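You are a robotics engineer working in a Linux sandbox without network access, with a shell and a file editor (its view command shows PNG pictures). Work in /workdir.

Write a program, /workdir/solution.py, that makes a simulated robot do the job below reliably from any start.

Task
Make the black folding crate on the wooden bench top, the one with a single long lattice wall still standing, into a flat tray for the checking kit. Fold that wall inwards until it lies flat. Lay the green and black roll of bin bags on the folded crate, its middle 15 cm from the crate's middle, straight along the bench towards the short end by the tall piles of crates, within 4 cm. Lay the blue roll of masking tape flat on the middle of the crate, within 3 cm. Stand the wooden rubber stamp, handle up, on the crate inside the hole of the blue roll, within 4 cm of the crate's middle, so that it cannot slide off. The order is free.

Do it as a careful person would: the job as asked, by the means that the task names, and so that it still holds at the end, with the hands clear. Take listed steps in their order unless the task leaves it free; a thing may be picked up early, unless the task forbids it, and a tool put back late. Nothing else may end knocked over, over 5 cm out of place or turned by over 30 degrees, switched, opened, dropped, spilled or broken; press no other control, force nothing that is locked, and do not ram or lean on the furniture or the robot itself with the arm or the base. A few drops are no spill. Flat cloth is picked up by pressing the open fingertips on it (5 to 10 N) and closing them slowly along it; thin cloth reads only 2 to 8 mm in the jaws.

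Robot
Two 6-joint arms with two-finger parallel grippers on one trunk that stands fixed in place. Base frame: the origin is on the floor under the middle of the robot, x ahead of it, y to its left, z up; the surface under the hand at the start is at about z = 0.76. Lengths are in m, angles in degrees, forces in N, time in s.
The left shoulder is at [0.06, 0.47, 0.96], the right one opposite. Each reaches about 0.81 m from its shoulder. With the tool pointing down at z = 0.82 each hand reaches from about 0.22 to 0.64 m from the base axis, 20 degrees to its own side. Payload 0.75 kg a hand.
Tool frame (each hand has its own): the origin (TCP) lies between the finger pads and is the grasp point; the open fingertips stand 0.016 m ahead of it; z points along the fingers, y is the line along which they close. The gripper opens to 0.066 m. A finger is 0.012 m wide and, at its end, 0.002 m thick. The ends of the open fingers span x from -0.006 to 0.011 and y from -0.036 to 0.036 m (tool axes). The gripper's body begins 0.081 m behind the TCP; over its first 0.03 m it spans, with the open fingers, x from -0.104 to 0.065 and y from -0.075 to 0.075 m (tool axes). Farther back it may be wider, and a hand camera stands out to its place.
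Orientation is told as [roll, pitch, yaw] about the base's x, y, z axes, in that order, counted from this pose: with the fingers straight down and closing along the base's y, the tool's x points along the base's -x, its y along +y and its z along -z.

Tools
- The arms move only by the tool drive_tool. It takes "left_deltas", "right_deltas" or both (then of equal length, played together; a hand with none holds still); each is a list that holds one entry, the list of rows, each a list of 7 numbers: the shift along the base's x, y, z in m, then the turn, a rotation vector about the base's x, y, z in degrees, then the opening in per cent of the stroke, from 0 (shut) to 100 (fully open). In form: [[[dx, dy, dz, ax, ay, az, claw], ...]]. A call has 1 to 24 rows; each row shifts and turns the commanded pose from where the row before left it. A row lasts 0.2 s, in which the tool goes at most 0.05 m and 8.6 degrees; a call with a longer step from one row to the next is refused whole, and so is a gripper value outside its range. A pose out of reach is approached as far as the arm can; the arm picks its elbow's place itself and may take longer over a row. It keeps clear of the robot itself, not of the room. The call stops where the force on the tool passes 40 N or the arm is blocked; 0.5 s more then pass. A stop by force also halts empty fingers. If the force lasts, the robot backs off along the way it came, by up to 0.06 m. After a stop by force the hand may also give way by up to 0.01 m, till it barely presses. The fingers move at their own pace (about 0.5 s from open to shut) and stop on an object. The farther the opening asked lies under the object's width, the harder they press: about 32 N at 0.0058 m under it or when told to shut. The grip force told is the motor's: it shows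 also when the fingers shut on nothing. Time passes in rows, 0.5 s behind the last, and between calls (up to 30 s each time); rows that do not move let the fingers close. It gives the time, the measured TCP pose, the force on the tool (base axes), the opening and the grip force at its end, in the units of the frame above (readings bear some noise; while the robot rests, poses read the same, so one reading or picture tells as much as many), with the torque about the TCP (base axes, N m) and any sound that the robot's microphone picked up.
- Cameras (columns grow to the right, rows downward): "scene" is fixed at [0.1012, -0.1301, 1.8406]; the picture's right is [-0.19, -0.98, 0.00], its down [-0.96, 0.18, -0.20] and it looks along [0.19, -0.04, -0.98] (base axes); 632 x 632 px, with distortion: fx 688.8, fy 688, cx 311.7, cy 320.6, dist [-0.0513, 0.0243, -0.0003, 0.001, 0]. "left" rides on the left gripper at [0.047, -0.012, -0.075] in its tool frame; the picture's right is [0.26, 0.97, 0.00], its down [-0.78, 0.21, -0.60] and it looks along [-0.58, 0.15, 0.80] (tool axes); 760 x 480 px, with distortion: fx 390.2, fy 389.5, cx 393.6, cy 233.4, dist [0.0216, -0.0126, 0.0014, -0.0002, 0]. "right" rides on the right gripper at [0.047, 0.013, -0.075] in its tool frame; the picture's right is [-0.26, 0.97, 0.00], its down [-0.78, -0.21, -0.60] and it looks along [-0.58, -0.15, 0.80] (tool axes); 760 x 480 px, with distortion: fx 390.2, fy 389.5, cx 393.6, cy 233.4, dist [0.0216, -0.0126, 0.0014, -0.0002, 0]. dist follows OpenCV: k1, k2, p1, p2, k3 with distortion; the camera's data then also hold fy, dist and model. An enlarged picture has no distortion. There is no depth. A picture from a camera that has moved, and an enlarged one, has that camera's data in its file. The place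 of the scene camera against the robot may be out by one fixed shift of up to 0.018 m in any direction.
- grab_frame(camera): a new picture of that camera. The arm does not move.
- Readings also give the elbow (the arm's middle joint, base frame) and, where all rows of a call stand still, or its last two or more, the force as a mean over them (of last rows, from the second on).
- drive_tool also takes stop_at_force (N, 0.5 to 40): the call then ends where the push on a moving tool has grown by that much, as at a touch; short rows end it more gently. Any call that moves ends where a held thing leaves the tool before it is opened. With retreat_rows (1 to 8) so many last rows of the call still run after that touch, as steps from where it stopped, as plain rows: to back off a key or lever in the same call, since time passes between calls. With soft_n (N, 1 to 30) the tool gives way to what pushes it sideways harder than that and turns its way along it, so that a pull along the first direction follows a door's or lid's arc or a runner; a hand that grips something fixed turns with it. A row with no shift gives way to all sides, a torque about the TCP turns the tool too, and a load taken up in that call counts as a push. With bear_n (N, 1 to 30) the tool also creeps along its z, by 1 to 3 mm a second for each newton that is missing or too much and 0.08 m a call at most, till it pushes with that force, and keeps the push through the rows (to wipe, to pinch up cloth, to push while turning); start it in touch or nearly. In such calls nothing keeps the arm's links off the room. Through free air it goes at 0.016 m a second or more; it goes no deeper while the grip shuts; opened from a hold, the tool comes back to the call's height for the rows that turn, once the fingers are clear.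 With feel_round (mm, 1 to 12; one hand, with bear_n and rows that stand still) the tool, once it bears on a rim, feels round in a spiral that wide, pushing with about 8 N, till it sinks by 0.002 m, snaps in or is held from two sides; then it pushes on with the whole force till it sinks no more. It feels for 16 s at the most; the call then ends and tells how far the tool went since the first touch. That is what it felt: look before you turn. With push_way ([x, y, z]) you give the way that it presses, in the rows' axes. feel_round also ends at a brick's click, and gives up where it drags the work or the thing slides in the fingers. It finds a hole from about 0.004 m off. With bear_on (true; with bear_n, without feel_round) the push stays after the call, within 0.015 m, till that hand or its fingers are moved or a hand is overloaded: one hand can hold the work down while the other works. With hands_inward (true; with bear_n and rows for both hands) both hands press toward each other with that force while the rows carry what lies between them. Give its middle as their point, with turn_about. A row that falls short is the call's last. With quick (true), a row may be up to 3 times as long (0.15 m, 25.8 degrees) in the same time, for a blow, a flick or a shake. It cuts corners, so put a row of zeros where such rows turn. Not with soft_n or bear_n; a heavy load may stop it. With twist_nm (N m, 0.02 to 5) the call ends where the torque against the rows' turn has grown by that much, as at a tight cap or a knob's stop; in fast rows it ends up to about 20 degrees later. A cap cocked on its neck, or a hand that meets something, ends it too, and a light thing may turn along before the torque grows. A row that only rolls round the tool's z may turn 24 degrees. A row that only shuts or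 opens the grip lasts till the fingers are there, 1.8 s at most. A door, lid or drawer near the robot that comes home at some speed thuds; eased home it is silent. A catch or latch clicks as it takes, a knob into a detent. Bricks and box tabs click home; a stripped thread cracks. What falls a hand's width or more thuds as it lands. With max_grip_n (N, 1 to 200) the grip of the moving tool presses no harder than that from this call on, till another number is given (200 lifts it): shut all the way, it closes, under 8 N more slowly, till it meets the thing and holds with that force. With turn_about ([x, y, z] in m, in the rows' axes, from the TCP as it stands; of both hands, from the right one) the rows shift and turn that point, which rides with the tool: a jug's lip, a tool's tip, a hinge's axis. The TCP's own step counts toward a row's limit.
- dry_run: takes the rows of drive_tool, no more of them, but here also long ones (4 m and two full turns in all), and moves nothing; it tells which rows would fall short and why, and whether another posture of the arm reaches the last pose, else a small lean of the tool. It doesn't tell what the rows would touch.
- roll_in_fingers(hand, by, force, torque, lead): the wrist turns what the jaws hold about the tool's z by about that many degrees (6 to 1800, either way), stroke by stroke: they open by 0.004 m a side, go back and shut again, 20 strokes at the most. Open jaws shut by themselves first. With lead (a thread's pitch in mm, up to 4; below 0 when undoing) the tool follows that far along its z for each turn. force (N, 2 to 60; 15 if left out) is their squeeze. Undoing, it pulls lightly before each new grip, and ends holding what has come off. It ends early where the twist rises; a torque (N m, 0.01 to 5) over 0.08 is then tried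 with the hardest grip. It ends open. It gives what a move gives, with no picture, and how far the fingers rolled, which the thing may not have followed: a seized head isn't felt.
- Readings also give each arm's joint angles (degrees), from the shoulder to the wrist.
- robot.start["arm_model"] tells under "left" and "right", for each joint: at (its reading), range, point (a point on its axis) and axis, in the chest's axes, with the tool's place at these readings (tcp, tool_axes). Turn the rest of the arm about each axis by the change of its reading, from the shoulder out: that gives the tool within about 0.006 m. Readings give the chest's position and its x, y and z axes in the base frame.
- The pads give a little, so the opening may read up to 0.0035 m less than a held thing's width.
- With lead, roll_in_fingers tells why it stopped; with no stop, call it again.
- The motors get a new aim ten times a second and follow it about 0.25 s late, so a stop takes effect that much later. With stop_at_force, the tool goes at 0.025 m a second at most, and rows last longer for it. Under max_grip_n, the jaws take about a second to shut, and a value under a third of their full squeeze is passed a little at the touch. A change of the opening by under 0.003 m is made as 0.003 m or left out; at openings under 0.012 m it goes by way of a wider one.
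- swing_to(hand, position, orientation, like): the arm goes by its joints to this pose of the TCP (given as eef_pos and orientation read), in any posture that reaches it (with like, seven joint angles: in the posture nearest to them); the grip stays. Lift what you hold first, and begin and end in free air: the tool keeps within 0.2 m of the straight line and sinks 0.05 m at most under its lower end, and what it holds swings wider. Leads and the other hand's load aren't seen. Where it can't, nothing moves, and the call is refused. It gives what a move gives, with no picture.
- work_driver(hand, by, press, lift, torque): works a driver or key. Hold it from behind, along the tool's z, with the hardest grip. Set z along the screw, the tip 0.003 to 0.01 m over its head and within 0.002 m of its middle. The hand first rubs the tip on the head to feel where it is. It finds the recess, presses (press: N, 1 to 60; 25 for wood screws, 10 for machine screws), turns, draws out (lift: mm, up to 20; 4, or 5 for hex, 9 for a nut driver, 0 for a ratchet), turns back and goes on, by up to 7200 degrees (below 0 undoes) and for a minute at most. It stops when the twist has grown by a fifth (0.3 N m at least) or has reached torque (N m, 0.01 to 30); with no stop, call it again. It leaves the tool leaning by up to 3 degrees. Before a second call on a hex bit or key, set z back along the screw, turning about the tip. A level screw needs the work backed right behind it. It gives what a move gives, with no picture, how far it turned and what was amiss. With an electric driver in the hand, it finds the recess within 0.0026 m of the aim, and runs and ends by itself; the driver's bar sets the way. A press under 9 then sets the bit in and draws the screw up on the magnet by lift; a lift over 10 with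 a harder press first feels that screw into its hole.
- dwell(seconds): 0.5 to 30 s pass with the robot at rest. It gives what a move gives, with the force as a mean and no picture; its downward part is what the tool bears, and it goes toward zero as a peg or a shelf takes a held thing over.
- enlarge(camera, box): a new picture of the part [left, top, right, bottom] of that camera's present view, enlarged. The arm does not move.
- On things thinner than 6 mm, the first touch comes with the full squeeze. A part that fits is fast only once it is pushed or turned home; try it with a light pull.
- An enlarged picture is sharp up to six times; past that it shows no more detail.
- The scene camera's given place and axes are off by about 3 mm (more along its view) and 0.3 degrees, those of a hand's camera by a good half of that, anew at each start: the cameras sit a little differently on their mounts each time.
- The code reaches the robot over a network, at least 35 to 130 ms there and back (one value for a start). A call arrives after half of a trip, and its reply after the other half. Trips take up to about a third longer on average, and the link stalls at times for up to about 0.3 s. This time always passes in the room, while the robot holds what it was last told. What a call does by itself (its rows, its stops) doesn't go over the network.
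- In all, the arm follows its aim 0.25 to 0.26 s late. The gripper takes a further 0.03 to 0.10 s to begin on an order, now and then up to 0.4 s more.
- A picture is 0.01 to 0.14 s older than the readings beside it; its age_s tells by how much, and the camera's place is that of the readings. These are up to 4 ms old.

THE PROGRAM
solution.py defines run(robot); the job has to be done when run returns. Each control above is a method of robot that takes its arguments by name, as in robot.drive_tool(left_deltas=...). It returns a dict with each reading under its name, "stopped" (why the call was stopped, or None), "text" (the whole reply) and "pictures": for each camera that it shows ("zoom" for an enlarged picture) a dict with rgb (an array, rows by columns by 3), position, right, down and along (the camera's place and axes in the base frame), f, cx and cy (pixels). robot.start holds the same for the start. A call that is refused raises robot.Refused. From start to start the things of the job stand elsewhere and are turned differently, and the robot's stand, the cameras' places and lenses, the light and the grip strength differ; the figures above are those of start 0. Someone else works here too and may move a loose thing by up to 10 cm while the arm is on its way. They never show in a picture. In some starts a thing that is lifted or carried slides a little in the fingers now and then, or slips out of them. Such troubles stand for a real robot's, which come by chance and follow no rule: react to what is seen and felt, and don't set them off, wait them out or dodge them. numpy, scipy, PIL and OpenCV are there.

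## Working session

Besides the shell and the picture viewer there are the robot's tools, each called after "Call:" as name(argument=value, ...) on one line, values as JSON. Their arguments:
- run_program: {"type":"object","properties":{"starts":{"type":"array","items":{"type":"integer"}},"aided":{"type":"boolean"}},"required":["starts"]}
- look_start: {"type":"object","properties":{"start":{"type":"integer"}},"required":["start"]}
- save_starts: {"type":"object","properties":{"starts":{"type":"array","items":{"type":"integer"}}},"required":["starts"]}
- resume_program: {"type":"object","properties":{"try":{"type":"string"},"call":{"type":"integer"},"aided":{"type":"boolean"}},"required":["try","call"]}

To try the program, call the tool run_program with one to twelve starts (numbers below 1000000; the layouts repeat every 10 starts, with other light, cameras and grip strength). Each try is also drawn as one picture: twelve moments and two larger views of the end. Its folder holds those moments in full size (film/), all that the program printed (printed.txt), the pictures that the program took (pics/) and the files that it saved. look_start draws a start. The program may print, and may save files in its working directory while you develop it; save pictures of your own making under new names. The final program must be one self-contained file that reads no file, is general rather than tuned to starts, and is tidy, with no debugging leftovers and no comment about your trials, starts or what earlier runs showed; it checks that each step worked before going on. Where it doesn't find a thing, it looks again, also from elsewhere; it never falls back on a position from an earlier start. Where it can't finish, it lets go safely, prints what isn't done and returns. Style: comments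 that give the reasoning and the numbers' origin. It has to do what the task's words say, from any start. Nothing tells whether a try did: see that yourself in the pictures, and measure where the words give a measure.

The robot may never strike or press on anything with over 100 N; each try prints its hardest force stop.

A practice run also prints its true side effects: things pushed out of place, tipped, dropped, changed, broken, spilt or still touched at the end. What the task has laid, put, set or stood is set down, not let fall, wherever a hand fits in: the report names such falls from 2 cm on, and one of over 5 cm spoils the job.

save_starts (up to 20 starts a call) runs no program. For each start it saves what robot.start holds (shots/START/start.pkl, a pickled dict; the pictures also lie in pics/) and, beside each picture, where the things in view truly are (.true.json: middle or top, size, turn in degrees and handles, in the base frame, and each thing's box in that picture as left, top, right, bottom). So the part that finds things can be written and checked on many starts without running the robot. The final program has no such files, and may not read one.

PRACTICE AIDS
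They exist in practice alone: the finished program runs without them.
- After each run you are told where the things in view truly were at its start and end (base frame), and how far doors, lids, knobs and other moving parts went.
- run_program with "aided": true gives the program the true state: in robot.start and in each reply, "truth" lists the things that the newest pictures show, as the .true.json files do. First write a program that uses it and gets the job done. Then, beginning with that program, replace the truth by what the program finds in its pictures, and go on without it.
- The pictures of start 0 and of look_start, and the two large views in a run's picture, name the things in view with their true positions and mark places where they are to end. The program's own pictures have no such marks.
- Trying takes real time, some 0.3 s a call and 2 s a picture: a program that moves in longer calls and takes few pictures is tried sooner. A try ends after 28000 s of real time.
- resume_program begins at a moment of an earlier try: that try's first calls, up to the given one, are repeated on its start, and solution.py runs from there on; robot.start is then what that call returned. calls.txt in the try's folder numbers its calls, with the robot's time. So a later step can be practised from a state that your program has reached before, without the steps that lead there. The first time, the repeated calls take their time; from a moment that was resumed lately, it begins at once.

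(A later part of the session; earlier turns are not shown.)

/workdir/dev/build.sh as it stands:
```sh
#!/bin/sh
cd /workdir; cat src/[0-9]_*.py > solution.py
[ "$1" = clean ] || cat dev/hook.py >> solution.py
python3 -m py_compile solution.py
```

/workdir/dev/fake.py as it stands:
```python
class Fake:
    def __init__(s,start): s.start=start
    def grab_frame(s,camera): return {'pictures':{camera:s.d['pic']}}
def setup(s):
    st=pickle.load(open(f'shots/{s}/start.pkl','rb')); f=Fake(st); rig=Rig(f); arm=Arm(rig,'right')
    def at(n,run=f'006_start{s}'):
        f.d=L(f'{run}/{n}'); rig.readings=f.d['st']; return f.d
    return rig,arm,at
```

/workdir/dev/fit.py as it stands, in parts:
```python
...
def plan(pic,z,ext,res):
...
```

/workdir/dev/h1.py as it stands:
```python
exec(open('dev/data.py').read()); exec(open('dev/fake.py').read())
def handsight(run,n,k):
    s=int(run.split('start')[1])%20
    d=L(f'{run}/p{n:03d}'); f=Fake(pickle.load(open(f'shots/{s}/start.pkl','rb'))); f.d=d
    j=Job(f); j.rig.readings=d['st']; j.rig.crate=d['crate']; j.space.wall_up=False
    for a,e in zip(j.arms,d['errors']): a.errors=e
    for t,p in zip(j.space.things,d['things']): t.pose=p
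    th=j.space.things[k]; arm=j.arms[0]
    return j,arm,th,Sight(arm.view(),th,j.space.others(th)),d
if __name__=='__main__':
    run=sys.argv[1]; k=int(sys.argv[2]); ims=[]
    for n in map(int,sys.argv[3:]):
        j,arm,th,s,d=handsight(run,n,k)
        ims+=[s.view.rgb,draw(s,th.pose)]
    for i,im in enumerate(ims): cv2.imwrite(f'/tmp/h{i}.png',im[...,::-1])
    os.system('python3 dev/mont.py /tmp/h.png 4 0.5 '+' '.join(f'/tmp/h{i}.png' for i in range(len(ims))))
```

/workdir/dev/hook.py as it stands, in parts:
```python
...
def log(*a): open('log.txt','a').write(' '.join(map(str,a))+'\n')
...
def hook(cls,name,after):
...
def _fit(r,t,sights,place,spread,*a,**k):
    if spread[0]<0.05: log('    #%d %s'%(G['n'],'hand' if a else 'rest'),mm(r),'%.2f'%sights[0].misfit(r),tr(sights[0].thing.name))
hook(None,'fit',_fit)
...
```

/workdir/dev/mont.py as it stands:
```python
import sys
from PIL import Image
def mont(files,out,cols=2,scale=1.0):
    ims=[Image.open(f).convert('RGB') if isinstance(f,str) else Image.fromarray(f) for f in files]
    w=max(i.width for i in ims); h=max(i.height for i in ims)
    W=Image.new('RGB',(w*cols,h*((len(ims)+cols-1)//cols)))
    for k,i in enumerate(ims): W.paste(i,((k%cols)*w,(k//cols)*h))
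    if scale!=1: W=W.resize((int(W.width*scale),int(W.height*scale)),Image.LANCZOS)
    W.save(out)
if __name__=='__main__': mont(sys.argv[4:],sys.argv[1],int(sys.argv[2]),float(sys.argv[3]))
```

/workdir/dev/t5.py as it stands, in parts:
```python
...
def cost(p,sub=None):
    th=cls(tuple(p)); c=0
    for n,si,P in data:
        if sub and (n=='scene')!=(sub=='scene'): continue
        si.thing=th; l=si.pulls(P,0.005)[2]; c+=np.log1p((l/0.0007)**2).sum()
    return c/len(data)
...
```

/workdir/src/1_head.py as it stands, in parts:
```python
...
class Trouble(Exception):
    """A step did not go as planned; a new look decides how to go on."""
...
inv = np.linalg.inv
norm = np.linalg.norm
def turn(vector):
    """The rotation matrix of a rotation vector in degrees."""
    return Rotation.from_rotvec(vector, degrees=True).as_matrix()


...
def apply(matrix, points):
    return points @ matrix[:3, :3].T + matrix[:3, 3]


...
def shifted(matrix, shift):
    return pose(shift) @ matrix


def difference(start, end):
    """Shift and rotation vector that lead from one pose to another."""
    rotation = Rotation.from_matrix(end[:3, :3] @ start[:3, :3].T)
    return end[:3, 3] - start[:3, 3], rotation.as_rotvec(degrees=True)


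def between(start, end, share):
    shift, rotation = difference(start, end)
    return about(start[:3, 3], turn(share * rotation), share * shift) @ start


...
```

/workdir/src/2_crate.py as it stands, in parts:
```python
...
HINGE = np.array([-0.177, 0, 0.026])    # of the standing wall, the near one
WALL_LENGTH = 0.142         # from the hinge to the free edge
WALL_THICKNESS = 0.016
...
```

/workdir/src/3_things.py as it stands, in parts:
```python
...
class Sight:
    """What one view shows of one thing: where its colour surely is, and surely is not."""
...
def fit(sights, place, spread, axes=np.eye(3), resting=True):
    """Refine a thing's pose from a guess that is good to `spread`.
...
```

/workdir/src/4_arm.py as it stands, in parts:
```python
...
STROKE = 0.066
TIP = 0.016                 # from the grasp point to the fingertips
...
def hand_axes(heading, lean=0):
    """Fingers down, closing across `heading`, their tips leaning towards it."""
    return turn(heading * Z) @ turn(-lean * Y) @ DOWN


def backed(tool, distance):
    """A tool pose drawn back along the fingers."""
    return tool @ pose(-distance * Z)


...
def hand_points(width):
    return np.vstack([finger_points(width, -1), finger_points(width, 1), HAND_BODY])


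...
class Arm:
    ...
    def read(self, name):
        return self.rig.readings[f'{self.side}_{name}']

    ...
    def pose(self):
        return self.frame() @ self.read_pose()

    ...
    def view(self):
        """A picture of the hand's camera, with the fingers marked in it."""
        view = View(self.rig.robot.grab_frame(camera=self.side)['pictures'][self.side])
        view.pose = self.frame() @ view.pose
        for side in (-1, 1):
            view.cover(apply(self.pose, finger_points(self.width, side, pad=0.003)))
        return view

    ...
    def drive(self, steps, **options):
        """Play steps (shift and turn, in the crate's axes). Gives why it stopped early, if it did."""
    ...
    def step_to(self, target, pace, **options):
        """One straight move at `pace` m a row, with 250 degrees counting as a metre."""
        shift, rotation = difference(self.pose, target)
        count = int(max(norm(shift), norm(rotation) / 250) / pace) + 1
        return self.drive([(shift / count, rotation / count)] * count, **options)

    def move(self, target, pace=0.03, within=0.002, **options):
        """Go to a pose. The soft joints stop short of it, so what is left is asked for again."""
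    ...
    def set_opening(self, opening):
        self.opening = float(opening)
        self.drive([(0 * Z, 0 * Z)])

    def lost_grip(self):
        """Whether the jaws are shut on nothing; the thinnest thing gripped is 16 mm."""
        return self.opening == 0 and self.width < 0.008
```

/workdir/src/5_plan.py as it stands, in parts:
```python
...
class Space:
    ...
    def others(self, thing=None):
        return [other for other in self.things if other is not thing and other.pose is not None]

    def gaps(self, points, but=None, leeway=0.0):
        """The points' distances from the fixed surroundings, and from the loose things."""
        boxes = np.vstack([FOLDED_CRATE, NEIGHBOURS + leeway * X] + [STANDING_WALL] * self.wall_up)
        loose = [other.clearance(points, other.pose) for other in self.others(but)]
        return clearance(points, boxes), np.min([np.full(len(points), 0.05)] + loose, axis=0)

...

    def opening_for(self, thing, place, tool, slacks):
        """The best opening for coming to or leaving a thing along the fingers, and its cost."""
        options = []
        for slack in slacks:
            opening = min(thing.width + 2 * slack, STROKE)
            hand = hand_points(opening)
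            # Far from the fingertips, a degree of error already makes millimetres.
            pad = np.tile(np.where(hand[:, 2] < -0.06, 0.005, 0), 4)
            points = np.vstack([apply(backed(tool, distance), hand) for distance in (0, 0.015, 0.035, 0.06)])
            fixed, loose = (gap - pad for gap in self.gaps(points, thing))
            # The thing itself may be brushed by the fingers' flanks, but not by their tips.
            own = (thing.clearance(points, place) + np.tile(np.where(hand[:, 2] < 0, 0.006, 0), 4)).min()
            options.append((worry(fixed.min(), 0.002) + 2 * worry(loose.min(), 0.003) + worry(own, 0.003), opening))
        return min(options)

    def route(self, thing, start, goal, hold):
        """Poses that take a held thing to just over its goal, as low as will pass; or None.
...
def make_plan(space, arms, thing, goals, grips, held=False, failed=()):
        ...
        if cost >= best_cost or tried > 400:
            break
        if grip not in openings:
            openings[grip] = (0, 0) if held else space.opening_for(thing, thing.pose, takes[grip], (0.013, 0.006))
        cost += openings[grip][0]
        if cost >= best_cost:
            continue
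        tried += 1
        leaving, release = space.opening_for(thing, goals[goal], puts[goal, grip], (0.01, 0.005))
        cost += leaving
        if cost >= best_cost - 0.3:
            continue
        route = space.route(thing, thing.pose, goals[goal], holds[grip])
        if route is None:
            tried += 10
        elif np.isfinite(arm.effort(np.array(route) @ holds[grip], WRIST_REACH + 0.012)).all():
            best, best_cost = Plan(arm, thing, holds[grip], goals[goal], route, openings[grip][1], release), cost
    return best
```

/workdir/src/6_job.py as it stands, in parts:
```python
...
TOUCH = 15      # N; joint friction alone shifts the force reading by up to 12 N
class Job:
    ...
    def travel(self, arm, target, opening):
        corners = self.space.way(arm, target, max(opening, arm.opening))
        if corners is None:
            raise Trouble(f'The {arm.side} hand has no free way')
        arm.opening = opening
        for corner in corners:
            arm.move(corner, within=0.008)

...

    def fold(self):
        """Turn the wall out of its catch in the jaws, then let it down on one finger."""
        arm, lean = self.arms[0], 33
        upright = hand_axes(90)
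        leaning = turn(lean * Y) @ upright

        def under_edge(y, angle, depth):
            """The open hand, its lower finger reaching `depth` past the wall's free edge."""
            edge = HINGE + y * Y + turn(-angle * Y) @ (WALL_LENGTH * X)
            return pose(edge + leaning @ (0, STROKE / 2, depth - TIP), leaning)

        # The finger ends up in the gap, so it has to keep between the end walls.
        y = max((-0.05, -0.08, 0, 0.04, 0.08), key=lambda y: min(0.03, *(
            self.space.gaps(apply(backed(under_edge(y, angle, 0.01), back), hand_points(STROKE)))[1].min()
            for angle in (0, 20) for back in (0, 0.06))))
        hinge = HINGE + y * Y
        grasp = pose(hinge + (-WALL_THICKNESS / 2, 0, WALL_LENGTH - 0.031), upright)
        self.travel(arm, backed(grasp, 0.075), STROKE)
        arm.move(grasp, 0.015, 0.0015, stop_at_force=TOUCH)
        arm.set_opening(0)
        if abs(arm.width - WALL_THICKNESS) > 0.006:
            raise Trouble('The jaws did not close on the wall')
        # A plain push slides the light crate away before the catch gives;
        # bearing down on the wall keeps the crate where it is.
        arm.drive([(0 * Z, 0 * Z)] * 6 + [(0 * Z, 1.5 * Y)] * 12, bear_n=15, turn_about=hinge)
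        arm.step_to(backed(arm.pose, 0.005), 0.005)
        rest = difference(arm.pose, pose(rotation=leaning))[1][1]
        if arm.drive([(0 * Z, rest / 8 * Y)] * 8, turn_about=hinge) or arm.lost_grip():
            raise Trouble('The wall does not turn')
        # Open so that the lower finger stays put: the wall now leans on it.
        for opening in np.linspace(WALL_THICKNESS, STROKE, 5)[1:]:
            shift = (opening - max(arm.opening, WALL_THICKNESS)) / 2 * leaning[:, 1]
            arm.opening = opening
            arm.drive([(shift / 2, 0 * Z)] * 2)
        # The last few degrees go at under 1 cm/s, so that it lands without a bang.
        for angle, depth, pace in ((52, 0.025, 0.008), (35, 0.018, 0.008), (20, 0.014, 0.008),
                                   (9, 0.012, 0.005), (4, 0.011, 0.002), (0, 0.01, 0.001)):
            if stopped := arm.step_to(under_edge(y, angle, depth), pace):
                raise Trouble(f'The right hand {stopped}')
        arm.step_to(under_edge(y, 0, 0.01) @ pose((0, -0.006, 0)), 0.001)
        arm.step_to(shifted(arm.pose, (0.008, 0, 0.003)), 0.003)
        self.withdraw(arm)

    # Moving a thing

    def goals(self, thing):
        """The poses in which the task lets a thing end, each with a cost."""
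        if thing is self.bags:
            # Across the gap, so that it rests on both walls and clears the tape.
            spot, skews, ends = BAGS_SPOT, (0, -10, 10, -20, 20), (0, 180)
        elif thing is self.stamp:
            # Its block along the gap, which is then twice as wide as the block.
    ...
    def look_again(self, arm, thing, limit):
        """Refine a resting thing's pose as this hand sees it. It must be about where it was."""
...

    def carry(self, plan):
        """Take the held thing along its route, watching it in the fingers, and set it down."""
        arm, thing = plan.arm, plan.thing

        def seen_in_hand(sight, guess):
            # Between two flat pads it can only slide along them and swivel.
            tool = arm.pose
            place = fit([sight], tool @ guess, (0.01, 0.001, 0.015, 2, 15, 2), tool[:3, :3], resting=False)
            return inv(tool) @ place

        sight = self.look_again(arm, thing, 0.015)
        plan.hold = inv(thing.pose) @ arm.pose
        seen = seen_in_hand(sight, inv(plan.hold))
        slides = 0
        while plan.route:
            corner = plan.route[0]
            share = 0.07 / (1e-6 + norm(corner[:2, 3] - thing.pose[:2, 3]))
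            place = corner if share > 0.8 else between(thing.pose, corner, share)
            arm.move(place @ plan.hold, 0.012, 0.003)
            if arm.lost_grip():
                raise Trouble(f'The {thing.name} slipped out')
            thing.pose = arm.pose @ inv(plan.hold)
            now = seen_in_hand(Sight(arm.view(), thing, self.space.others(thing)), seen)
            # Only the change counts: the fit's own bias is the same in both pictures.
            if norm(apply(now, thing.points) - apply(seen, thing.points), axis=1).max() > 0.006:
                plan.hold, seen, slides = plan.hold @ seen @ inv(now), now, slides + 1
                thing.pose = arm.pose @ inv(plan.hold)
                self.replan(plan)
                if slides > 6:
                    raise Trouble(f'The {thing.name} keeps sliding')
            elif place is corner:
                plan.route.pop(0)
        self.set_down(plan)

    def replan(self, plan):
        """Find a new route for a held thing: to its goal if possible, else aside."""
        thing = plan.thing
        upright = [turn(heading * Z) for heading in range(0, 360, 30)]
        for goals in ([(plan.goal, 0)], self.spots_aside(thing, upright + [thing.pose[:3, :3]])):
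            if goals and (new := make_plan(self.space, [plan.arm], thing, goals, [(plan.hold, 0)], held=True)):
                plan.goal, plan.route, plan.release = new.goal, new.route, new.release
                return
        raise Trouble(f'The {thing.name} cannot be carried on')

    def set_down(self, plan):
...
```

View /tmp/h.png

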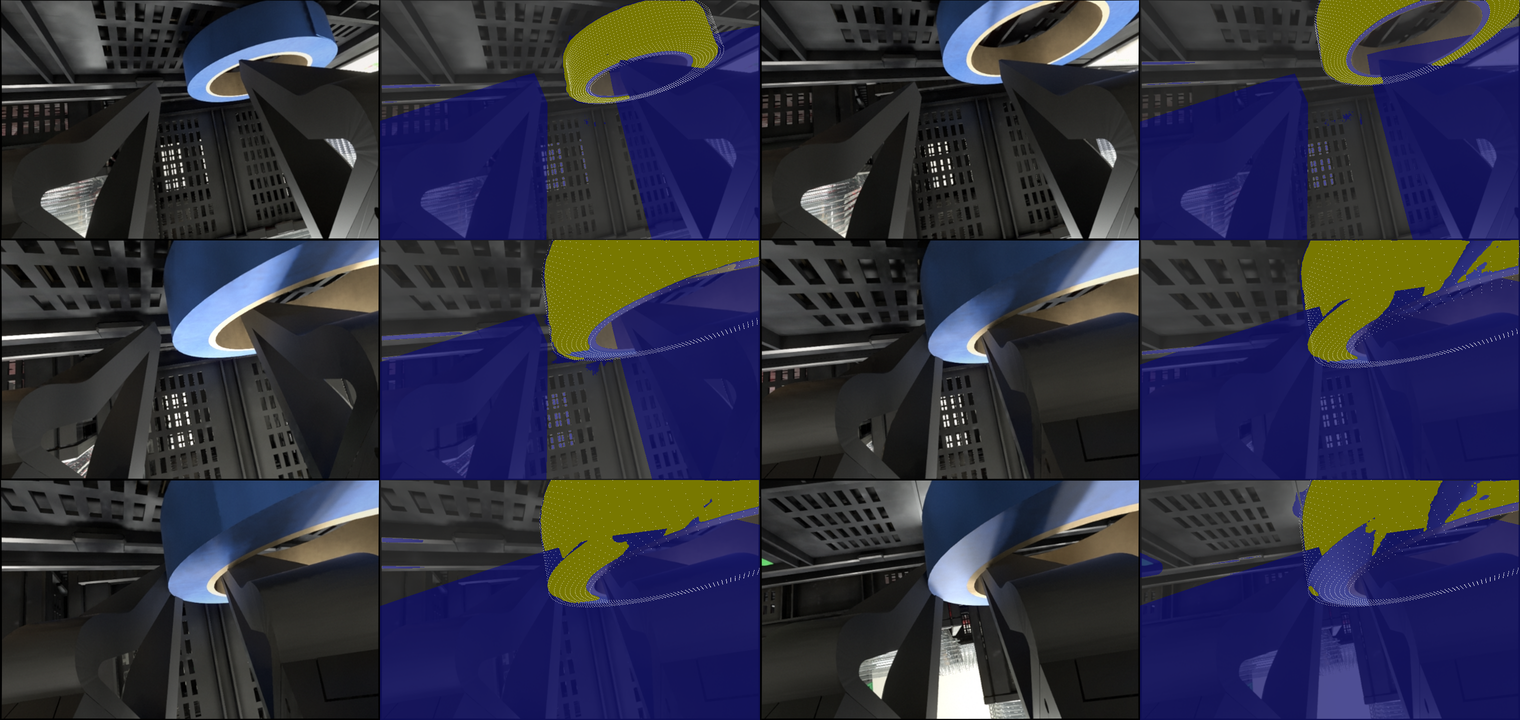

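```bash
cd /workdir && python3 - <<'E'
p='src/6_job.py'; s=open(p).read()
old=s[s.index("    def fold(self):"):s.index("    # Moving a thing")]
new='''    def fold(self):
        """Turn the wall out of its catch in the jaws, then let it down on one finger."""
        arm = self.arms[0]
        upright = hand_axes(90)
        # At this lean a fingertip fits under the flat wall and the other stays 15 mm over it.
        leaning = turn(38 * Y) @ upright

        def under_edge(y, angle, depth):
            """The open hand, its lower finger reaching `depth` past the wall's free edge."""
            edge = HINGE + y * Y + turn(-angle * Y) @ (WALL_LENGTH * X)
            return pose(edge + leaning @ (0, STROKE / 2, depth - TIP), leaning)

        def clear_of_wall(y):
            return shifted(under_edge(y, 4, 0.024), 0.03 * X)

        # The finger ends up in the gap, so it has to keep between the end walls.
        y = max((-0.05, -0.08, 0, 0.04, 0.08), key=lambda y: min(0.03, *(
            self.space.gaps(apply(shifted(clear_of_wall(y), up * Z), hand_points(STROKE)))[1].min()
            for up in (0, 0.025, 0.05))))
        hinge = HINGE + y * Y
        grasp = pose(hinge + (-WALL_THICKNESS / 2, 0, WALL_LENGTH - 0.031), upright)
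        self.travel(arm, backed(grasp, 0.075), STROKE)
        arm.move(grasp, 0.015, 0.0015, stop_at_force=TOUCH)
        arm.set_opening(0)
        if abs(arm.width - WALL_THICKNESS) > 0.006:
            raise Trouble('The jaws did not close on the wall')
        # A plain push slides the light crate away before the catch gives;
        # bearing down on the wall keeps the crate where it is.
        arm.drive([(0 * Z, 0 * Z)] * 6 + [(0 * Z, 1.5 * Y)] * 12, bear_n=15, turn_about=hinge)
        arm.step_to(backed(arm.pose, 0.009), 0.005)
        rest = difference(arm.pose, pose(rotation=leaning))[1][1]
        if arm.drive([(0 * Z, rest / 9 * Y)] * 9, turn_about=hinge) or arm.lost_grip():
            raise Trouble('The wall does not turn')
        # Open so that the lower finger stays put: the wall now leans on it.
        for opening in np.linspace(WALL_THICKNESS, STROKE, 5)[1:]:
            shift = (opening - max(arm.opening, WALL_THICKNESS)) / 2 * leaning[:, 1]
            arm.opening = opening
            arm.drive([(shift / 2, 0 * Z)] * 2)
        # At 4 degrees the fingertip is midway between the floor and the flat wall.
        # Drawn out level from there, its slope lets the wall down without a bang.
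        for target, pace in ((under_edge(y, 48, 0.025), 0.008), (under_edge(y, 34, 0.022), 0.008),
                             (under_edge(y, 20, 0.02), 0.008), (under_edge(y, 10, 0.02), 0.005),
                             (under_edge(y, 4, 0.024), 0.002), (clear_of_wall(y), 0.001)):
            if stopped := arm.step_to(target, pace):
                raise Trouble(f'The right hand {stopped}')
        arm.step_to(shifted(arm.pose, 0.13 * Z), 0.015)

'''
s=s.replace(old,new)
old=s[s.index("    def carry(self, plan):"):s.index("    def replan(self, plan):")]
new='''    def carry(self, plan):
        """Take the held thing along its route, watching it in the fingers, and set it down."""
        arm, thing = plan.arm, plan.thing

        def in_hand(sight, guess, swivel):
            # Between two flat pads it can only slide along them and swivel.
            tool = arm.pose
            place = fit([sight], tool @ guess, (0.01, 0.001, 0.015, 1, swivel, 1), tool[:3, :3], resting=False)
            return inv(tool) @ place

        def slid(seen):
            """Where it now sits in the hand, if that explains the picture clearly better."""
            sight = Sight(arm.view(), thing, self.space.others(thing))
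            best, misfit = None, sight.misfit(arm.pose @ seen)
            for swivel in (0.5, 15):
                now = in_hand(sight, seen, swivel)
                if sight.misfit(arm.pose @ now) < misfit - 0.05:
                    best, misfit = now, sight.misfit(arm.pose @ now)
            return best

        # Closing jaws shift a thing, so the hold is taken from a new picture.
        sight = self.look_again(arm, thing, 0.025)
        plan.hold = inv(thing.pose) @ arm.pose
        seen = in_hand(sight, inv(plan.hold), 0.5)
        slides = 0
        while plan.route:
            corner = plan.route[0]
            share = 0.07 / (1e-6 + norm(corner[:2, 3] - thing.pose[:2, 3]))
            place = corner if share > 0.8 else between(thing.pose, corner, share)
            arm.move(place @ plan.hold, 0.012, 0.003)
            if arm.lost_grip():
                raise Trouble(f'The {thing.name} slipped out')
            thing.pose = arm.pose @ inv(plan.hold)
            if slides < 6 and (now := slid(seen)) is not None:
                # Only the change counts: the fit's own bias is the same in both pictures.
                plan.hold, seen, slides = plan.hold @ seen @ inv(now), now, slides + 1
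                thing.pose = arm.pose @ inv(plan.hold)
                self.replan(plan)
            elif place is corner:
                plan.route.pop(0)
        self.set_down(plan)

'''
s=s.replace(old,new)
open(p,'w').write(s)

p='src/5_plan.py'; s=open(p).read()
s=s.replace('''    def opening_for(self, thing, place, tool, slacks):
        """The best opening for coming to or leaving a thing along the fingers, and its cost."""''','''    def opening_for(self, thing, place, tool, slacks, leeway=0.0):
        """The best opening for coming to or leaving a thing along the fingers, and its cost."""''')
s=s.replace('''np.where(hand[:, 2] < -0.06, 0.005, 0), 4)''','''np.where(hand[:, 2] < -0.06, 0.005, 0), 4) - leeway''')
s=s.replace('''np.tile(np.where(hand[:, 2] < 0, 0.006, 0), 4)).min()''','''np.tile(np.where(hand[:, 2] < 0, 0.006, 0), 4)).min() + leeway''')
s=s.replace('''        leaving, release = space.opening_for(thing, goals[goal], puts[goal, grip], (0.01, 0.005))
''','''        # What is already held has to go down somewhere, even with a light touch.
        leaving, release = space.opening_for(thing, goals[goal], puts[goal, grip], (0.01, 0.005), 0.006 * held)
''')
open(p,'w').write(s)

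p='dev/hook.py'; s=open(p).read()
s=s.replace("if spread[0]<0.05: log(","if spread[0]<0.05 and not (a and spread[4]>1): log(")
open(p,'w').write(s)
E
sh dev/build.sh && echo built
cat > dev/sum.py <<'E'
import sys,glob,re
for d in sorted(glob.glob('runs/%s_*'%sys.argv[1])):
    print('==',d)
    try: ls=open(d+'/log.txt').read().split('\n')
    except: continue
    last=max([i for i,l in enumerate(ls) if 'survey cpu' in l] or [0])
    for i,l in enumerate(ls):
        if 'TROUBLE' in l or 'STOP' in l or 'Error' in l or 'open 0 ' in l or l.endswith('None') and 'plan' in l: print('  ',l.strip()[:int(sys.argv[2]) if len(sys.argv)>2 else 130])
    print('  ',ls[last][:120]); print('    ',' ; '.join(re.sub(r'\|[-0-9 ]*\)',')',l.strip().split(' ',1)[1] if l.strip() else '') for l in ls[last+1:last+4]))
E
```

```text
built
```

Call:
run_program(starts=[2,3,7,8], aided=true)

```text
start 2: the program ran to its end; ended at 245 s after 183 calls; force stops 0; side effects: none; picture: runs/010_start2/film.png
truly, at the start (base frame, m): side flap middle [0.208, -0.182, 0.858], turned to 90.0 degrees (shut 0.0, open 90.0); roll of bin bags middle [0.514, -0.361, 0.829], turned 0.0 degrees; folding crate middle [0.393, -0.181, 0.782], turned -90.0 degrees; masking tape middle [0.497, -0.03, 0.814], turned -90.0 degrees; rubber stamp middle [0.513, -0.18, 0.841], turned -90.0 degrees; release bar middle [0.392, -0.039, 0.779], slid to -0.0 (shut 0.0, open 0.007); end flap middle [0.392, 0.022, 0.777], turned to -0.0 degrees (shut 0.0, open 90.0); end flap middle [0.395, -0.385, 0.777], turned to -0.0 degrees (shut 0.0, open 90.0); release bar middle [0.395, -0.323, 0.779], slid to -0.0 (shut 0.0, open 0.007); side flap middle [0.498, -0.18, 0.794], turned to -0.0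 degrees (shut 0.0, open 90.0); red tape scrap middle [0.512, 0.172, 0.765], its own corners [[0.539, 0.2, 0.774], [0.476, 0.154, 0.76], [0.485, 0.141, 0.76], [0.546, 0.193, 0.761]], 97% lying open; labelled clamshell lid middle [0.722, -0.27, 0.923], turned to 180.6 degrees (shut 0.0, open 180.0); labelled clamshell lid middle [0.722, -0.27, 0.917], turned to 180.6 degrees (shut 0.0, open 180.0); vegetable label middle [0.719, -0.258, 0.915], turned 93.0 degrees; clamshell lid middle [0.73, 0.06, 1.026], turned to 180.0 degrees (shut 0.0, open 180.0); clamshell lid middle [0.73, 0.06, 1.031], turned to 180.0 degrees (shut 0.0, open 180.0)
truly, at the end (base frame, m): side flap middle [0.289, -0.179, 0.794], turned to -0.0 degrees (shut 0.0, open 90.0); roll of bin bags middle [0.397, -0.33, 0.829], turned 0.0 degrees; folding crate middle [0.394, -0.179, 0.782], turned -90.0 degrees; masking tape middle [0.399, -0.175, 0.814], turned -91.0 degrees; rubber stamp middle [0.398, -0.175, 0.807], turned -87.0 degrees; marker pen middle [0.35, 0.5, 0.769], turned 0.0 degrees; scrap tub middle [0.3, 0.815, 0.825], turned -88.0 degrees; end flap middle [0.395, -0.382, 0.777], turned to -0.0 degrees (shut 0.0, open 90.0)
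truly, parts that move: side flap turns from 0 (shut) to 90 (open) degrees: 90 at the start, 68.9 to 90 on the way, 69.2 at the end; release bar slides from 0 (shut) to 7 (open) mm: -0 at the start, -0 to -0 on the way, -0 at the end; end flap turns from 0 (shut) to 90 (open) degrees: -0 at the start, -0 to -0 on the way, -0 at the end; end flap turns from 0 (shut) to 90 (open) degrees: -0 at the start, -0 to -0 on the way, -0 at the end; side flap turns from 0 (shut) to 90 (open) degrees: -0 at the start, -0 to -0 on the way, -0 at the end; labelled clamshell lid turns from 0 (shut) to 180 (open) degrees: 180.6 at the start, 180.6 to 180.6 on the way, 180.6 at the end; labelled clamshell lid turns from 0 (shut) to 180 (open) degrees: 180.6 at the start, 180.6 to 180.6 on the way, 180.6 at the end; clamshell lid turns from 0 (shut) to 180 (open) degrees: 180 at the start, 180 to 180 on the way, 180 at the end
Done: the wall lies flat and the kit is in place.

start 3: the program ran to its end; ended at 232 s after 162 calls; force stops 0; side effects: none; picture: runs/010_start3/film.png
truly, at the start (base frame, m): side flap middle [0.255, -0.152, 0.858], turned to 90.0 degrees (shut 0.0, open 90.0); roll of bin bags middle [0.56, -0.333, 0.829], turned 0.0 degrees; folding crate middle [0.44, -0.152, 0.782], turned -90.0 degrees; masking tape middle [0.545, -0.002, 0.814], turned -90.0 degrees; rubber stamp middle [0.56, -0.152, 0.841], turned -90.0 degrees; end flap middle [0.44, 0.052, 0.777], turned to -0.0 degrees (shut 0.0, open 90.0); release bar middle [0.44, -0.01, 0.779], slid to -0.0 (shut 0.0, open 0.007); side flap middle [0.545, -0.152, 0.794], turned to -0.0 degrees (shut 0.0, open 90.0); red tape scrap middle [0.562, 0.172, 0.764], its own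 corners [[0.59, 0.2, 0.775], [0.526, 0.154, 0.76], [0.535, 0.141, 0.76], [0.596, 0.193, 0.762]], 95% lying open; end flap middle [0.44, -0.355, 0.777], turned to -0.0 degrees (shut 0.0, open 90.0); release bar middle [0.44, -0.294, 0.779], slid to -0.0 (shut 0.0, open 0.007); clamshell lid middle [0.78, 0.061, 1.026], turned to 180.0 degrees (shut 0.0, open 180.0); clamshell lid middle [0.78, 0.061, 1.031], turned to 180.0 degrees (shut 0.0, open 180.0); clamshell lid middle [0.78, 0.061, 1.02], turned to 180.0 degrees (shut 0.0, open 180.0); clamshell lid middle [0.78, 0.061, 1.037], turned to 180.0 degrees (shut 0.0, open 180.0); clamshell lid middle [0.78, 0.061, 1.043], turned to 180.0 degrees (shut 0.0, open 180.0)
truly, at the end (base frame, m): side flap middle [0.333, -0.152, 0.794], turned to -0.0 degrees (shut 0.0, open 90.0); roll of bin bags middle [0.444, -0.304, 0.829], turned 0.0 degrees; folding crate middle [0.438, -0.152, 0.782], turned -90.0 degrees; masking tape middle [0.43, -0.155, 0.814], turned -90.0 degrees; rubber stamp middle [0.433, -0.154, 0.807], turned -90.0 degrees; marker pen middle [0.4, 0.5, 0.769], turned 0.0 degrees; scrap tub middle [0.35, 0.815, 0.825], turned -88.0 degrees; end flap middle [0.438, -0.356, 0.777], turned to -0.0 degrees (shut 0.0, open 90.0)
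truly, parts that move: side flap turns from 0 (shut) to 90 (open) degrees: 90 at the start, 90 to 90 on the way, 90 at the end; end flap turns from 0 (shut) to 90 (open) degrees: -0 at the start, -0 to -0 on the way, -0 at the end; release bar slides from 0 (shut) to 7 (open) mm: -0 at the start, -0 to -0 on the way, -0 at the end; side flap turns from 0 (shut) to 90 (open) degrees: -0 at the start, -0 to -0 on the way, -0 at the end; end flap turns from 0 (shut) to 90 (open) degrees: -0 at the start, -0 to -0 on the way, -0 at the end; clamshell lid turns from 0 (shut) to 180 (open) degrees: 180 at the start, 180 to 180 on the way, 180 at the end; clamshell lid turns from 0 (shut) to 180 (open) degrees: 180 at the start, 180 to 180 on the way, 180 at the end; clamshell lid turns from 0 (shut) to 180 (open) degrees: 180 at the start, 180 to 180 on the way, 180 at the end
Done: the wall lies flat and the kit is in place.

start 7: the program ran to its end; ended at 283 s after 193 calls; force stops 0; side effects: none; picture: runs/010_start7/film.png
truly, at the start (base frame, m): side flap middle [0.241, -0.127, 0.858], turned to 90.0 degrees (shut 0.0, open 90.0); roll of bin bags middle [0.546, -0.308, 0.829], turned 0.0 degrees; folding crate middle [0.426, -0.127, 0.782], turned -90.0 degrees; masking tape middle [0.531, 0.023, 0.814], turned -90.0 degrees; rubber stamp middle [0.546, -0.127, 0.841], turned -90.0 degrees; release bar middle [0.426, 0.015, 0.779], slid to -0.0 (shut 0.0, open 0.007); end flap middle [0.426, 0.076, 0.777], turned to -0.0 degrees (shut 0.0, open 90.0); side flap middle [0.531, -0.127, 0.794], turned to -0.0 degrees (shut 0.0, open 90.0); end flap middle [0.426, -0.331, 0.777], turned to -0.0 degrees (shut 0.0, open 90.0);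 release bar middle [0.426, -0.269, 0.779], slid to -0.0 (shut 0.0, open 0.007); red tape scrap middle [0.562, 0.222, 0.765], its own corners [[0.589, 0.25, 0.774], [0.526, 0.204, 0.76], [0.535, 0.191, 0.76], [0.596, 0.243, 0.761]], 97% lying open
truly, at the end (base frame, m): side flap middle [0.323, -0.125, 0.794], turned to -0.0 degrees (shut 0.0, open 90.0); roll of bin bags middle [0.438, -0.274, 0.829], turned 0.0 degrees; folding crate middle [0.428, -0.125, 0.782], turned -90.0 degrees; masking tape middle [0.425, -0.117, 0.814], turned -144.0 degrees; rubber stamp middle [0.42, -0.121, 0.807], turned -103.0 degrees; marker pen middle [0.4, 0.55, 0.769], turned 0.0 degrees; end flap middle [0.428, -0.329, 0.777], turned to -0.0 degrees (shut 0.0, open 90.0)
truly, parts that move: side flap turns from 0 (shut) to 90 (open) degrees: 90 at the start, 90 to 90 on the way, 90 at the end; release bar slides from 0 (shut) to 7 (open) mm: -0 at the start, -0 to -0 on the way, -0 at the end; end flap turns from 0 (shut) to 90 (open) degrees: -0 at the start, -0 to -0 on the way, -0 at the end; side flap turns from 0 (shut) to 90 (open) degrees: -0 at the start, -0 to -0 on the way, -0 at the end; end flap turns from 0 (shut) to 90 (open) degrees: -0 at the start, -0 to -0 on the way, -0 at the end; side flap turns from 0 (shut) to 90 (open) degrees: 90 at the start, -0 to 90 on the way, -0 at the end; end flap turns from 0 (shut) to 90 (open) degrees: -0 at the start, -0 to -0 on the way, -0 at the end; labelled clamshell lid turns from 0 (shut) to 180 (open) degrees: 180.6 at the start, 180.6 to 180.6 on the way, 180.6 at the end
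Done: the wall lies flat and the kit is in place.

start 8: the program ran to its end; ended at 248 s after 180 calls; force stops 0; side effects: none; picture: runs/010_start8/film.png
truly, at the start (base frame, m): side flap middle [0.244, -0.148, 0.858], turned to 90.0 degrees (shut 0.0, open 90.0); roll of bin bags middle [0.549, -0.329, 0.829], turned 0.0 degrees; folding crate middle [0.429, -0.148, 0.782], turned -90.0 degrees; masking tape middle [0.534, 0.002, 0.814], turned -90.0 degrees; rubber stamp middle [0.549, -0.148, 0.841], turned -90.0 degrees; release bar middle [0.429, -0.006, 0.779], slid to -0.0 (shut 0.0, open 0.007); end flap middle [0.429, 0.055, 0.777], turned to -0.0 degrees (shut 0.0, open 90.0); end flap middle [0.429, -0.352, 0.777], turned to -0.0 degrees (shut 0.0, open 90.0); release bar middle [0.429, -0.29, 0.779], slid to -0.0 (shut 0.0, open 0.007); side flap middle [0.534, -0.148, 0.794], turned to -0.0 degrees (shut 0.0, open 90.0); red tape scrap middle [0.562, 0.222, 0.765], its own corners [[0.589, 0.25, 0.774], [0.526, 0.204, 0.76], [0.535, 0.191, 0.76], [0.596, 0.243, 0.761]], 97% lying open
truly, at the end (base frame, m): side flap middle [0.323, -0.149, 0.794], turned to -0.0 degrees (shut 0.0, open 90.0); roll of bin bags middle [0.432, -0.301, 0.829], turned 0.0 degrees; folding crate middle [0.428, -0.149, 0.782], turned -90.0 degrees; masking tape middle [0.43, -0.15, 0.814], turned -98.0 degrees; rubber stamp middle [0.428, -0.149, 0.807], turned -86.0 degrees; end flap middle [0.428, -0.353, 0.777], turned to -0.0 degrees (shut 0.0, open 90.0); release bar middle [0.428, -0.291, 0.779], slid to -0.0 (shut 0.0, open 0.007)
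truly, parts that move: side flap turns from 0 (shut) to 90 (open) degrees: 90 at the start, 72 to 90 on the way, 72.1 at the end; release bar slides from 0 (shut) to 7 (open) mm: -0 at the start, -0 to -0 on the way, -0 at the end; end flap turns from 0 (shut) to 90 (open) degrees: -0 at the start, -0 to -0 on the way, -0 at the end; end flap turns from 0 (shut) to 90 (open) degrees: -0 at the start, -0 to -0 on the way, -0 at the end; side flap turns from 0 (shut) to 90 (open) degrees: -0 at the start, -0 to -0 on the way, -0 at the end; side flap turns from 0 (shut) to 90 (open) degrees: 90 at the start, -0 to 90 on the way, -0 at the end; end flap turns from 0 (shut) to 90 (open) degrees: -0 at the start, -0 to -0 on the way, -0 at the end; labelled clamshell lid turns from 0 (shut) to 180 (open) degrees: 180.6 at the start, 180.6 to 180.6 on the way, 180.6 at the end
Done: the wall lies flat and the kit is in place.
```

```bash
cd /workdir; python3 dev/sum.py 010; grep -v "slots\|masking tape (104\|masking tape (105" runs/010_start7/log.txt | cut -c1-230 | sed -n '8,200p'
```

```text
== runs/010_start2
   #88 STOP stopped in row 1 (right hand): the force on the tool changed by as much as was asked; the commanded pose now lies on the 
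   #136 STOP stopped in row 1 (right hand): the force on the tool changed by as much as was asked; the commanded pose now lies on the
   #181 t=238 survey cpu 6 crate (407 -179 762|0 -0 0) wall_up False moved [1. 2. 0.] -0.0
     of bin bags (1 -151 68) 0.00 true(3 -151 69|yaw 0 tilt 2) OK ; stamp (3 3 47) 0.00 true(4 4 47|yaw -87 tilt 0) OK ; tape (4 4 55) 0.00 true(5 4 54|yaw -91 tilt 0) OK
== runs/010_start3
   #35 STOP None ['heard: thud']
   plan cpu 0.1 roll of bin bags ('right', 'take', '(2 -150 83|1 -10 0)', 'd 0.384', 'goal', '(0 -150 68|0 0 0)', 'put', '(4 -151 64|
   #160 t=224 survey cpu 6 crate (428 -144 760|0 -0 -0) wall_up False moved [-2.  0.  0.] -0.0
     of bin bags (5 -152 68) 0.00 true(6 -152 69|yaw 0 tilt 2) OK ; stamp (-4 -2 47) 0.04 true(-5 -2 47|yaw -90 tilt 0) OK ; tape (-8 -3 55) 0.00 true(-8 -3 54|yaw -90 tilt 0) OK
== runs/010_start7
   plan cpu 0.3 rubber stamp ('right', 'take', '(122 4 116|9 -23 43)', 'd 0.524', 'goal', '(0 0 47|0 0 0)', 'put', '(0 2 68|8 -23 43)
   #191 t=274 survey cpu 6 crate (431 -118 761|-0 -0 -0) wall_up False moved [2. 2. 0.] -0.0
     of bin bags (9 -149 68) 0.01 true(10 -149 69|yaw 0 tilt 2) OK ; stamp (-8 4 47) 0.00 true(-8 4 47|yaw -103 tilt 0) OK ; tape (-4 8 55) 0.00 true(-3 8 54|yaw -144 tilt 0) OK
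== runs/010_start8
   #178 t=240 survey cpu 6 crate (425 -144 768|0 0 0) wall_up False moved [-1. -1.  0.] -0.0
     of bin bags (2 -152 68) 0.00 true(4 -152 69|yaw 0 tilt 2) OK ; stamp (1 -1 47) 0.00 true(0 0 47|yaw -86 tilt 0) OK ; tape (2 -1 55) 0.00 true(2 -1 54|yaw -98 tilt 0) OK
#46 t=77 survey cpu 2 crate (431 -118 761|-0 0 0) wall_up False moved [2. 2. 0.] -0.0
    roll of bin bags (119 -180 68|0 -0 -0) 0.00 true(120 -181 69|yaw 0 tilt 2) 
    rubber stamp (119 0 81|0 -0 0) 0.00 true(120 0 81|yaw -90 tilt 0) 
  plan cpu 0.3 roll of bin bags ('right', 'take', '(119 -180 68|-0 -10 -0)', 'd 0.481', 'goal', '(0 -150 68|0 0 0)', 'put', '(0 -150 68|0 -10 0)', 'open 66 66', ['(119 -180 85|0 -0 -0)', '(0 -150 85|0 0 0)'])
    #49 rest (113 -182 68|-0 0 0) 0.00 true(120 -181 69|yaw 0 tilt 2)
    #51 rest (112 -182 68|0 0 0) 0.00 true(120 -181 69|yaw 0 tilt 2)
    #58 rest (112 -182 68|0 0 0) 0.00 true(120 -181 69|yaw 0 tilt 2)
  #61 take done
    #62 rest (111 -185 68|0 -0 0) 0.00 true(120 -184 69|yaw 0 tilt 2)
    #62 hand (110 -185 69|0 -0 0) 0.00 true(120 -184 69|yaw 0 tilt 2)
    #64 hand (118 -180 87|0 -0 -0) 0.00 true(129 -179 87|yaw -1 tilt 2)
    #67 hand (49 -163 86|0 -0 -0) 0.00 true(60 -162 86|yaw 0 tilt 2)
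    #73 hand (-2 -150 85|-0 0 -1) 0.00 true(10 -150 85|yaw -1 tilt 2)
  #79 set_down done
#82 t=117 survey cpu 2 crate (431 -118 761|-0 0 -0) wall_up False moved [2. 2. 0.] -0.0
    roll of bin bags (12 -148 68|0 -0 -0) 0.00 true(10 -149 69|yaw 0 tilt 2) OK
    rubber stamp (120 0 81|0 -0 -0) 0.00 true(120 0 81|yaw -90 tilt 0) 
  plan cpu 0.2 rubber stamp ('right', 'take', '(120 0 100|9 -23 44)', 'd 0.518', 'goal', '(0 0 47|0 0 0)', 'put', '(0 0 66|9 -23 44)', 'open 58 52', ['(120 0 99|0 -0 -0)', '(0 0 99|0 0 0)'])
    #85 rest (120 -3 81|-0 -0 -4) 0.05 true(120 0 81|yaw -90 tilt 0)
    #87 rest (121 -2 81|-0 -0 -5) 0.02 true(120 0 81|yaw -90 tilt 0)
    #89 rest (121 -2 81|-0 0 -5) 0.02 true(120 0 81|yaw -90 tilt 0)
  #90 take done
    #91 rest (121 -5 81|0 0 -4) 0.00 true(122 -3 81|yaw -90 tilt 2)
    #91 hand (120 -5 82|0 0 -4) 0.00 true(122 -3 81|yaw -90 tilt 2)
    #96 hand (121 2 95|1 1 0) 0.00 true(121 3 96|yaw -87 tilt 3)
  plan cpu 0.3 rubber stamp ('right', 'take', '(122 4 116|9 -23 43)', 'd 0.524', 'goal', '(0 0 47|0 0 0)', 'put', '(0 2 68|8 -23 43)', 'open 0 42', ['(121 2 99|0 0 0)', '(0 0 99|0 0 0)'])
    #98 hand (121 1 97|1 1 0) 0.00 true(121 2 98|yaw -87 tilt 3)
    #104 hand (51 1 98|1 1 0) 0.00 true(51 2 99|yaw -87 tilt 3)
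    #107 hand (-0 2 100|1 0 -0) 0.00 true(1 3 99|yaw -87 tilt 2)
  #115 set_down done
#118 t=161 survey cpu 3 crate (431 -118 761|-0 -0 -0) wall_up False moved [2. 2. 0.] -0.0
    roll of bin bags (12 -148 68|0 -0 0) 0.00 true(10 -149 69|yaw 0 tilt 2) OK
    rubber stamp (0 5 47|0 0 -177) 0.00 true(1 5 47|yaw -87 tilt 0) OK
  plan cpu 5.7 masking tape ('right', 'take', '(127 109 64|11 -41 28)', 'd 0.537', 'goal', '(0 5 55|0 0 -30)', 'put', '(0 -42 64|-0 -42 -0)', 'open 44 38', ['(104 150 75|-0 -0 -1)', '(73 107 75|-0 -0 -9)', '(73 107 115|-0 -0 -9)',
    #121 rest (100 147 54|0 -0 -1) 0.00 true(105 150 54|yaw -90 tilt 0)
    #124 rest (102 147 54|-0 -0 -1) 0.00 true(105 150 54|yaw -90 tilt 0)
    #126 rest (101 147 55|-0 -0 -0) 0.00 true(105 150 54|yaw -90 tilt 0)
  #127 take done
    #128 rest (99 142 54|-0 -0 0) 0.00 true(102 144 55|yaw -83 tilt 0)
    #128 hand (100 142 54|-0 -0 0) 0.00 true(102 144 55|yaw -83 tilt 0)
    #131 hand (105 151 72|0 -0 -1) 0.00 true(107 153 74|yaw -84 tilt 0)
    #135 hand (73 108 75|-0 0 -10) 0.00 true(79 111 76|yaw -94 tilt 2)
    #138 hand (73 107 115|-0 -0 -10) 0.00 true(79 109 115|yaw -94 tilt 2)
    #145 hand (33 51 119|0 -0 -21) 0.00 true(41 52 120|yaw -106 tilt 2)
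    #148 hand (-0 6 114|-0 -0 -30) 0.00 true(9 6 116|yaw -115 tilt 3)
  #155 set_down done
#161 t=224 survey cpu 6 crate (431 -118 761|-0 -0 -0) wall_up False moved [2. 2. 0.] -0.0
    roll of bin bags (12 -149 68|0 -0 -0) 0.00 true(10 -149 69|yaw 0 tilt 2) OK
    rubber stamp (-8 5 47|0 0 -13) 0.00 true(-8 4 47|yaw -103 tilt 0) OK
    masking tape (5 4 55|0 -0 -0) 0.00 true(6 4 54|yaw -116 tilt 0) 
  plan cpu 7.9 masking tape ('right', 'take', '(46 -19 64|7 -13 60)', 'd 0.480', 'goal', '(-8 5 55|0 0 -30)', 'put', '(16 -36 64|4 -14 30)', 'open 44 28', ['(5 4 107|0 -0 -0)', '(-8 5 107|0 0 -30)'])
    #163 rest (6 3 55|0 -0 -0) 0.00 true(6 4 54|yaw -116 tilt 0)
    #166 rest (5 2 55|0 0 1) 0.00 true(6 4 54|yaw -116 tilt 0)
    #169 rest (6 2 54|0 0 0) 0.00 true(6 4 54|yaw -116 tilt 0)
  #170 take done
    #171 rest (6 -2 54|0 0 1) 0.00 true(7 0 55|yaw -113 tilt 0)
    #171 hand (6 -2 54|0 0 1) 0.00 true(7 0 55|yaw -113 tilt 0)
    #174 hand (4 5 109|-0 0 -0) 0.00 true(5 8 108|yaw -114 tilt 0)
    #177 hand (-9 6 108|0 -0 -30) 0.00 true(-7 7 107|yaw -144 tilt 0)
  #185 set_down done
#191 t=274 survey cpu 6 crate (431 -118 761|-0 -0 -0) wall_up False moved [2. 2. 0.] -0.0
    roll of bin bags (9 -149 68|0 0 -0) 0.01 true(10 -149 69|yaw 0 tilt 2) OK
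    rubber stamp (-8 4 47|0 -0 -15) 0.00 true(-8 4 47|yaw -103 tilt 0) OK
    masking tape (-4 8 55|-0 -0 -4) 0.00 true(-3 8 54|yaw -144 tilt 0) OK
```

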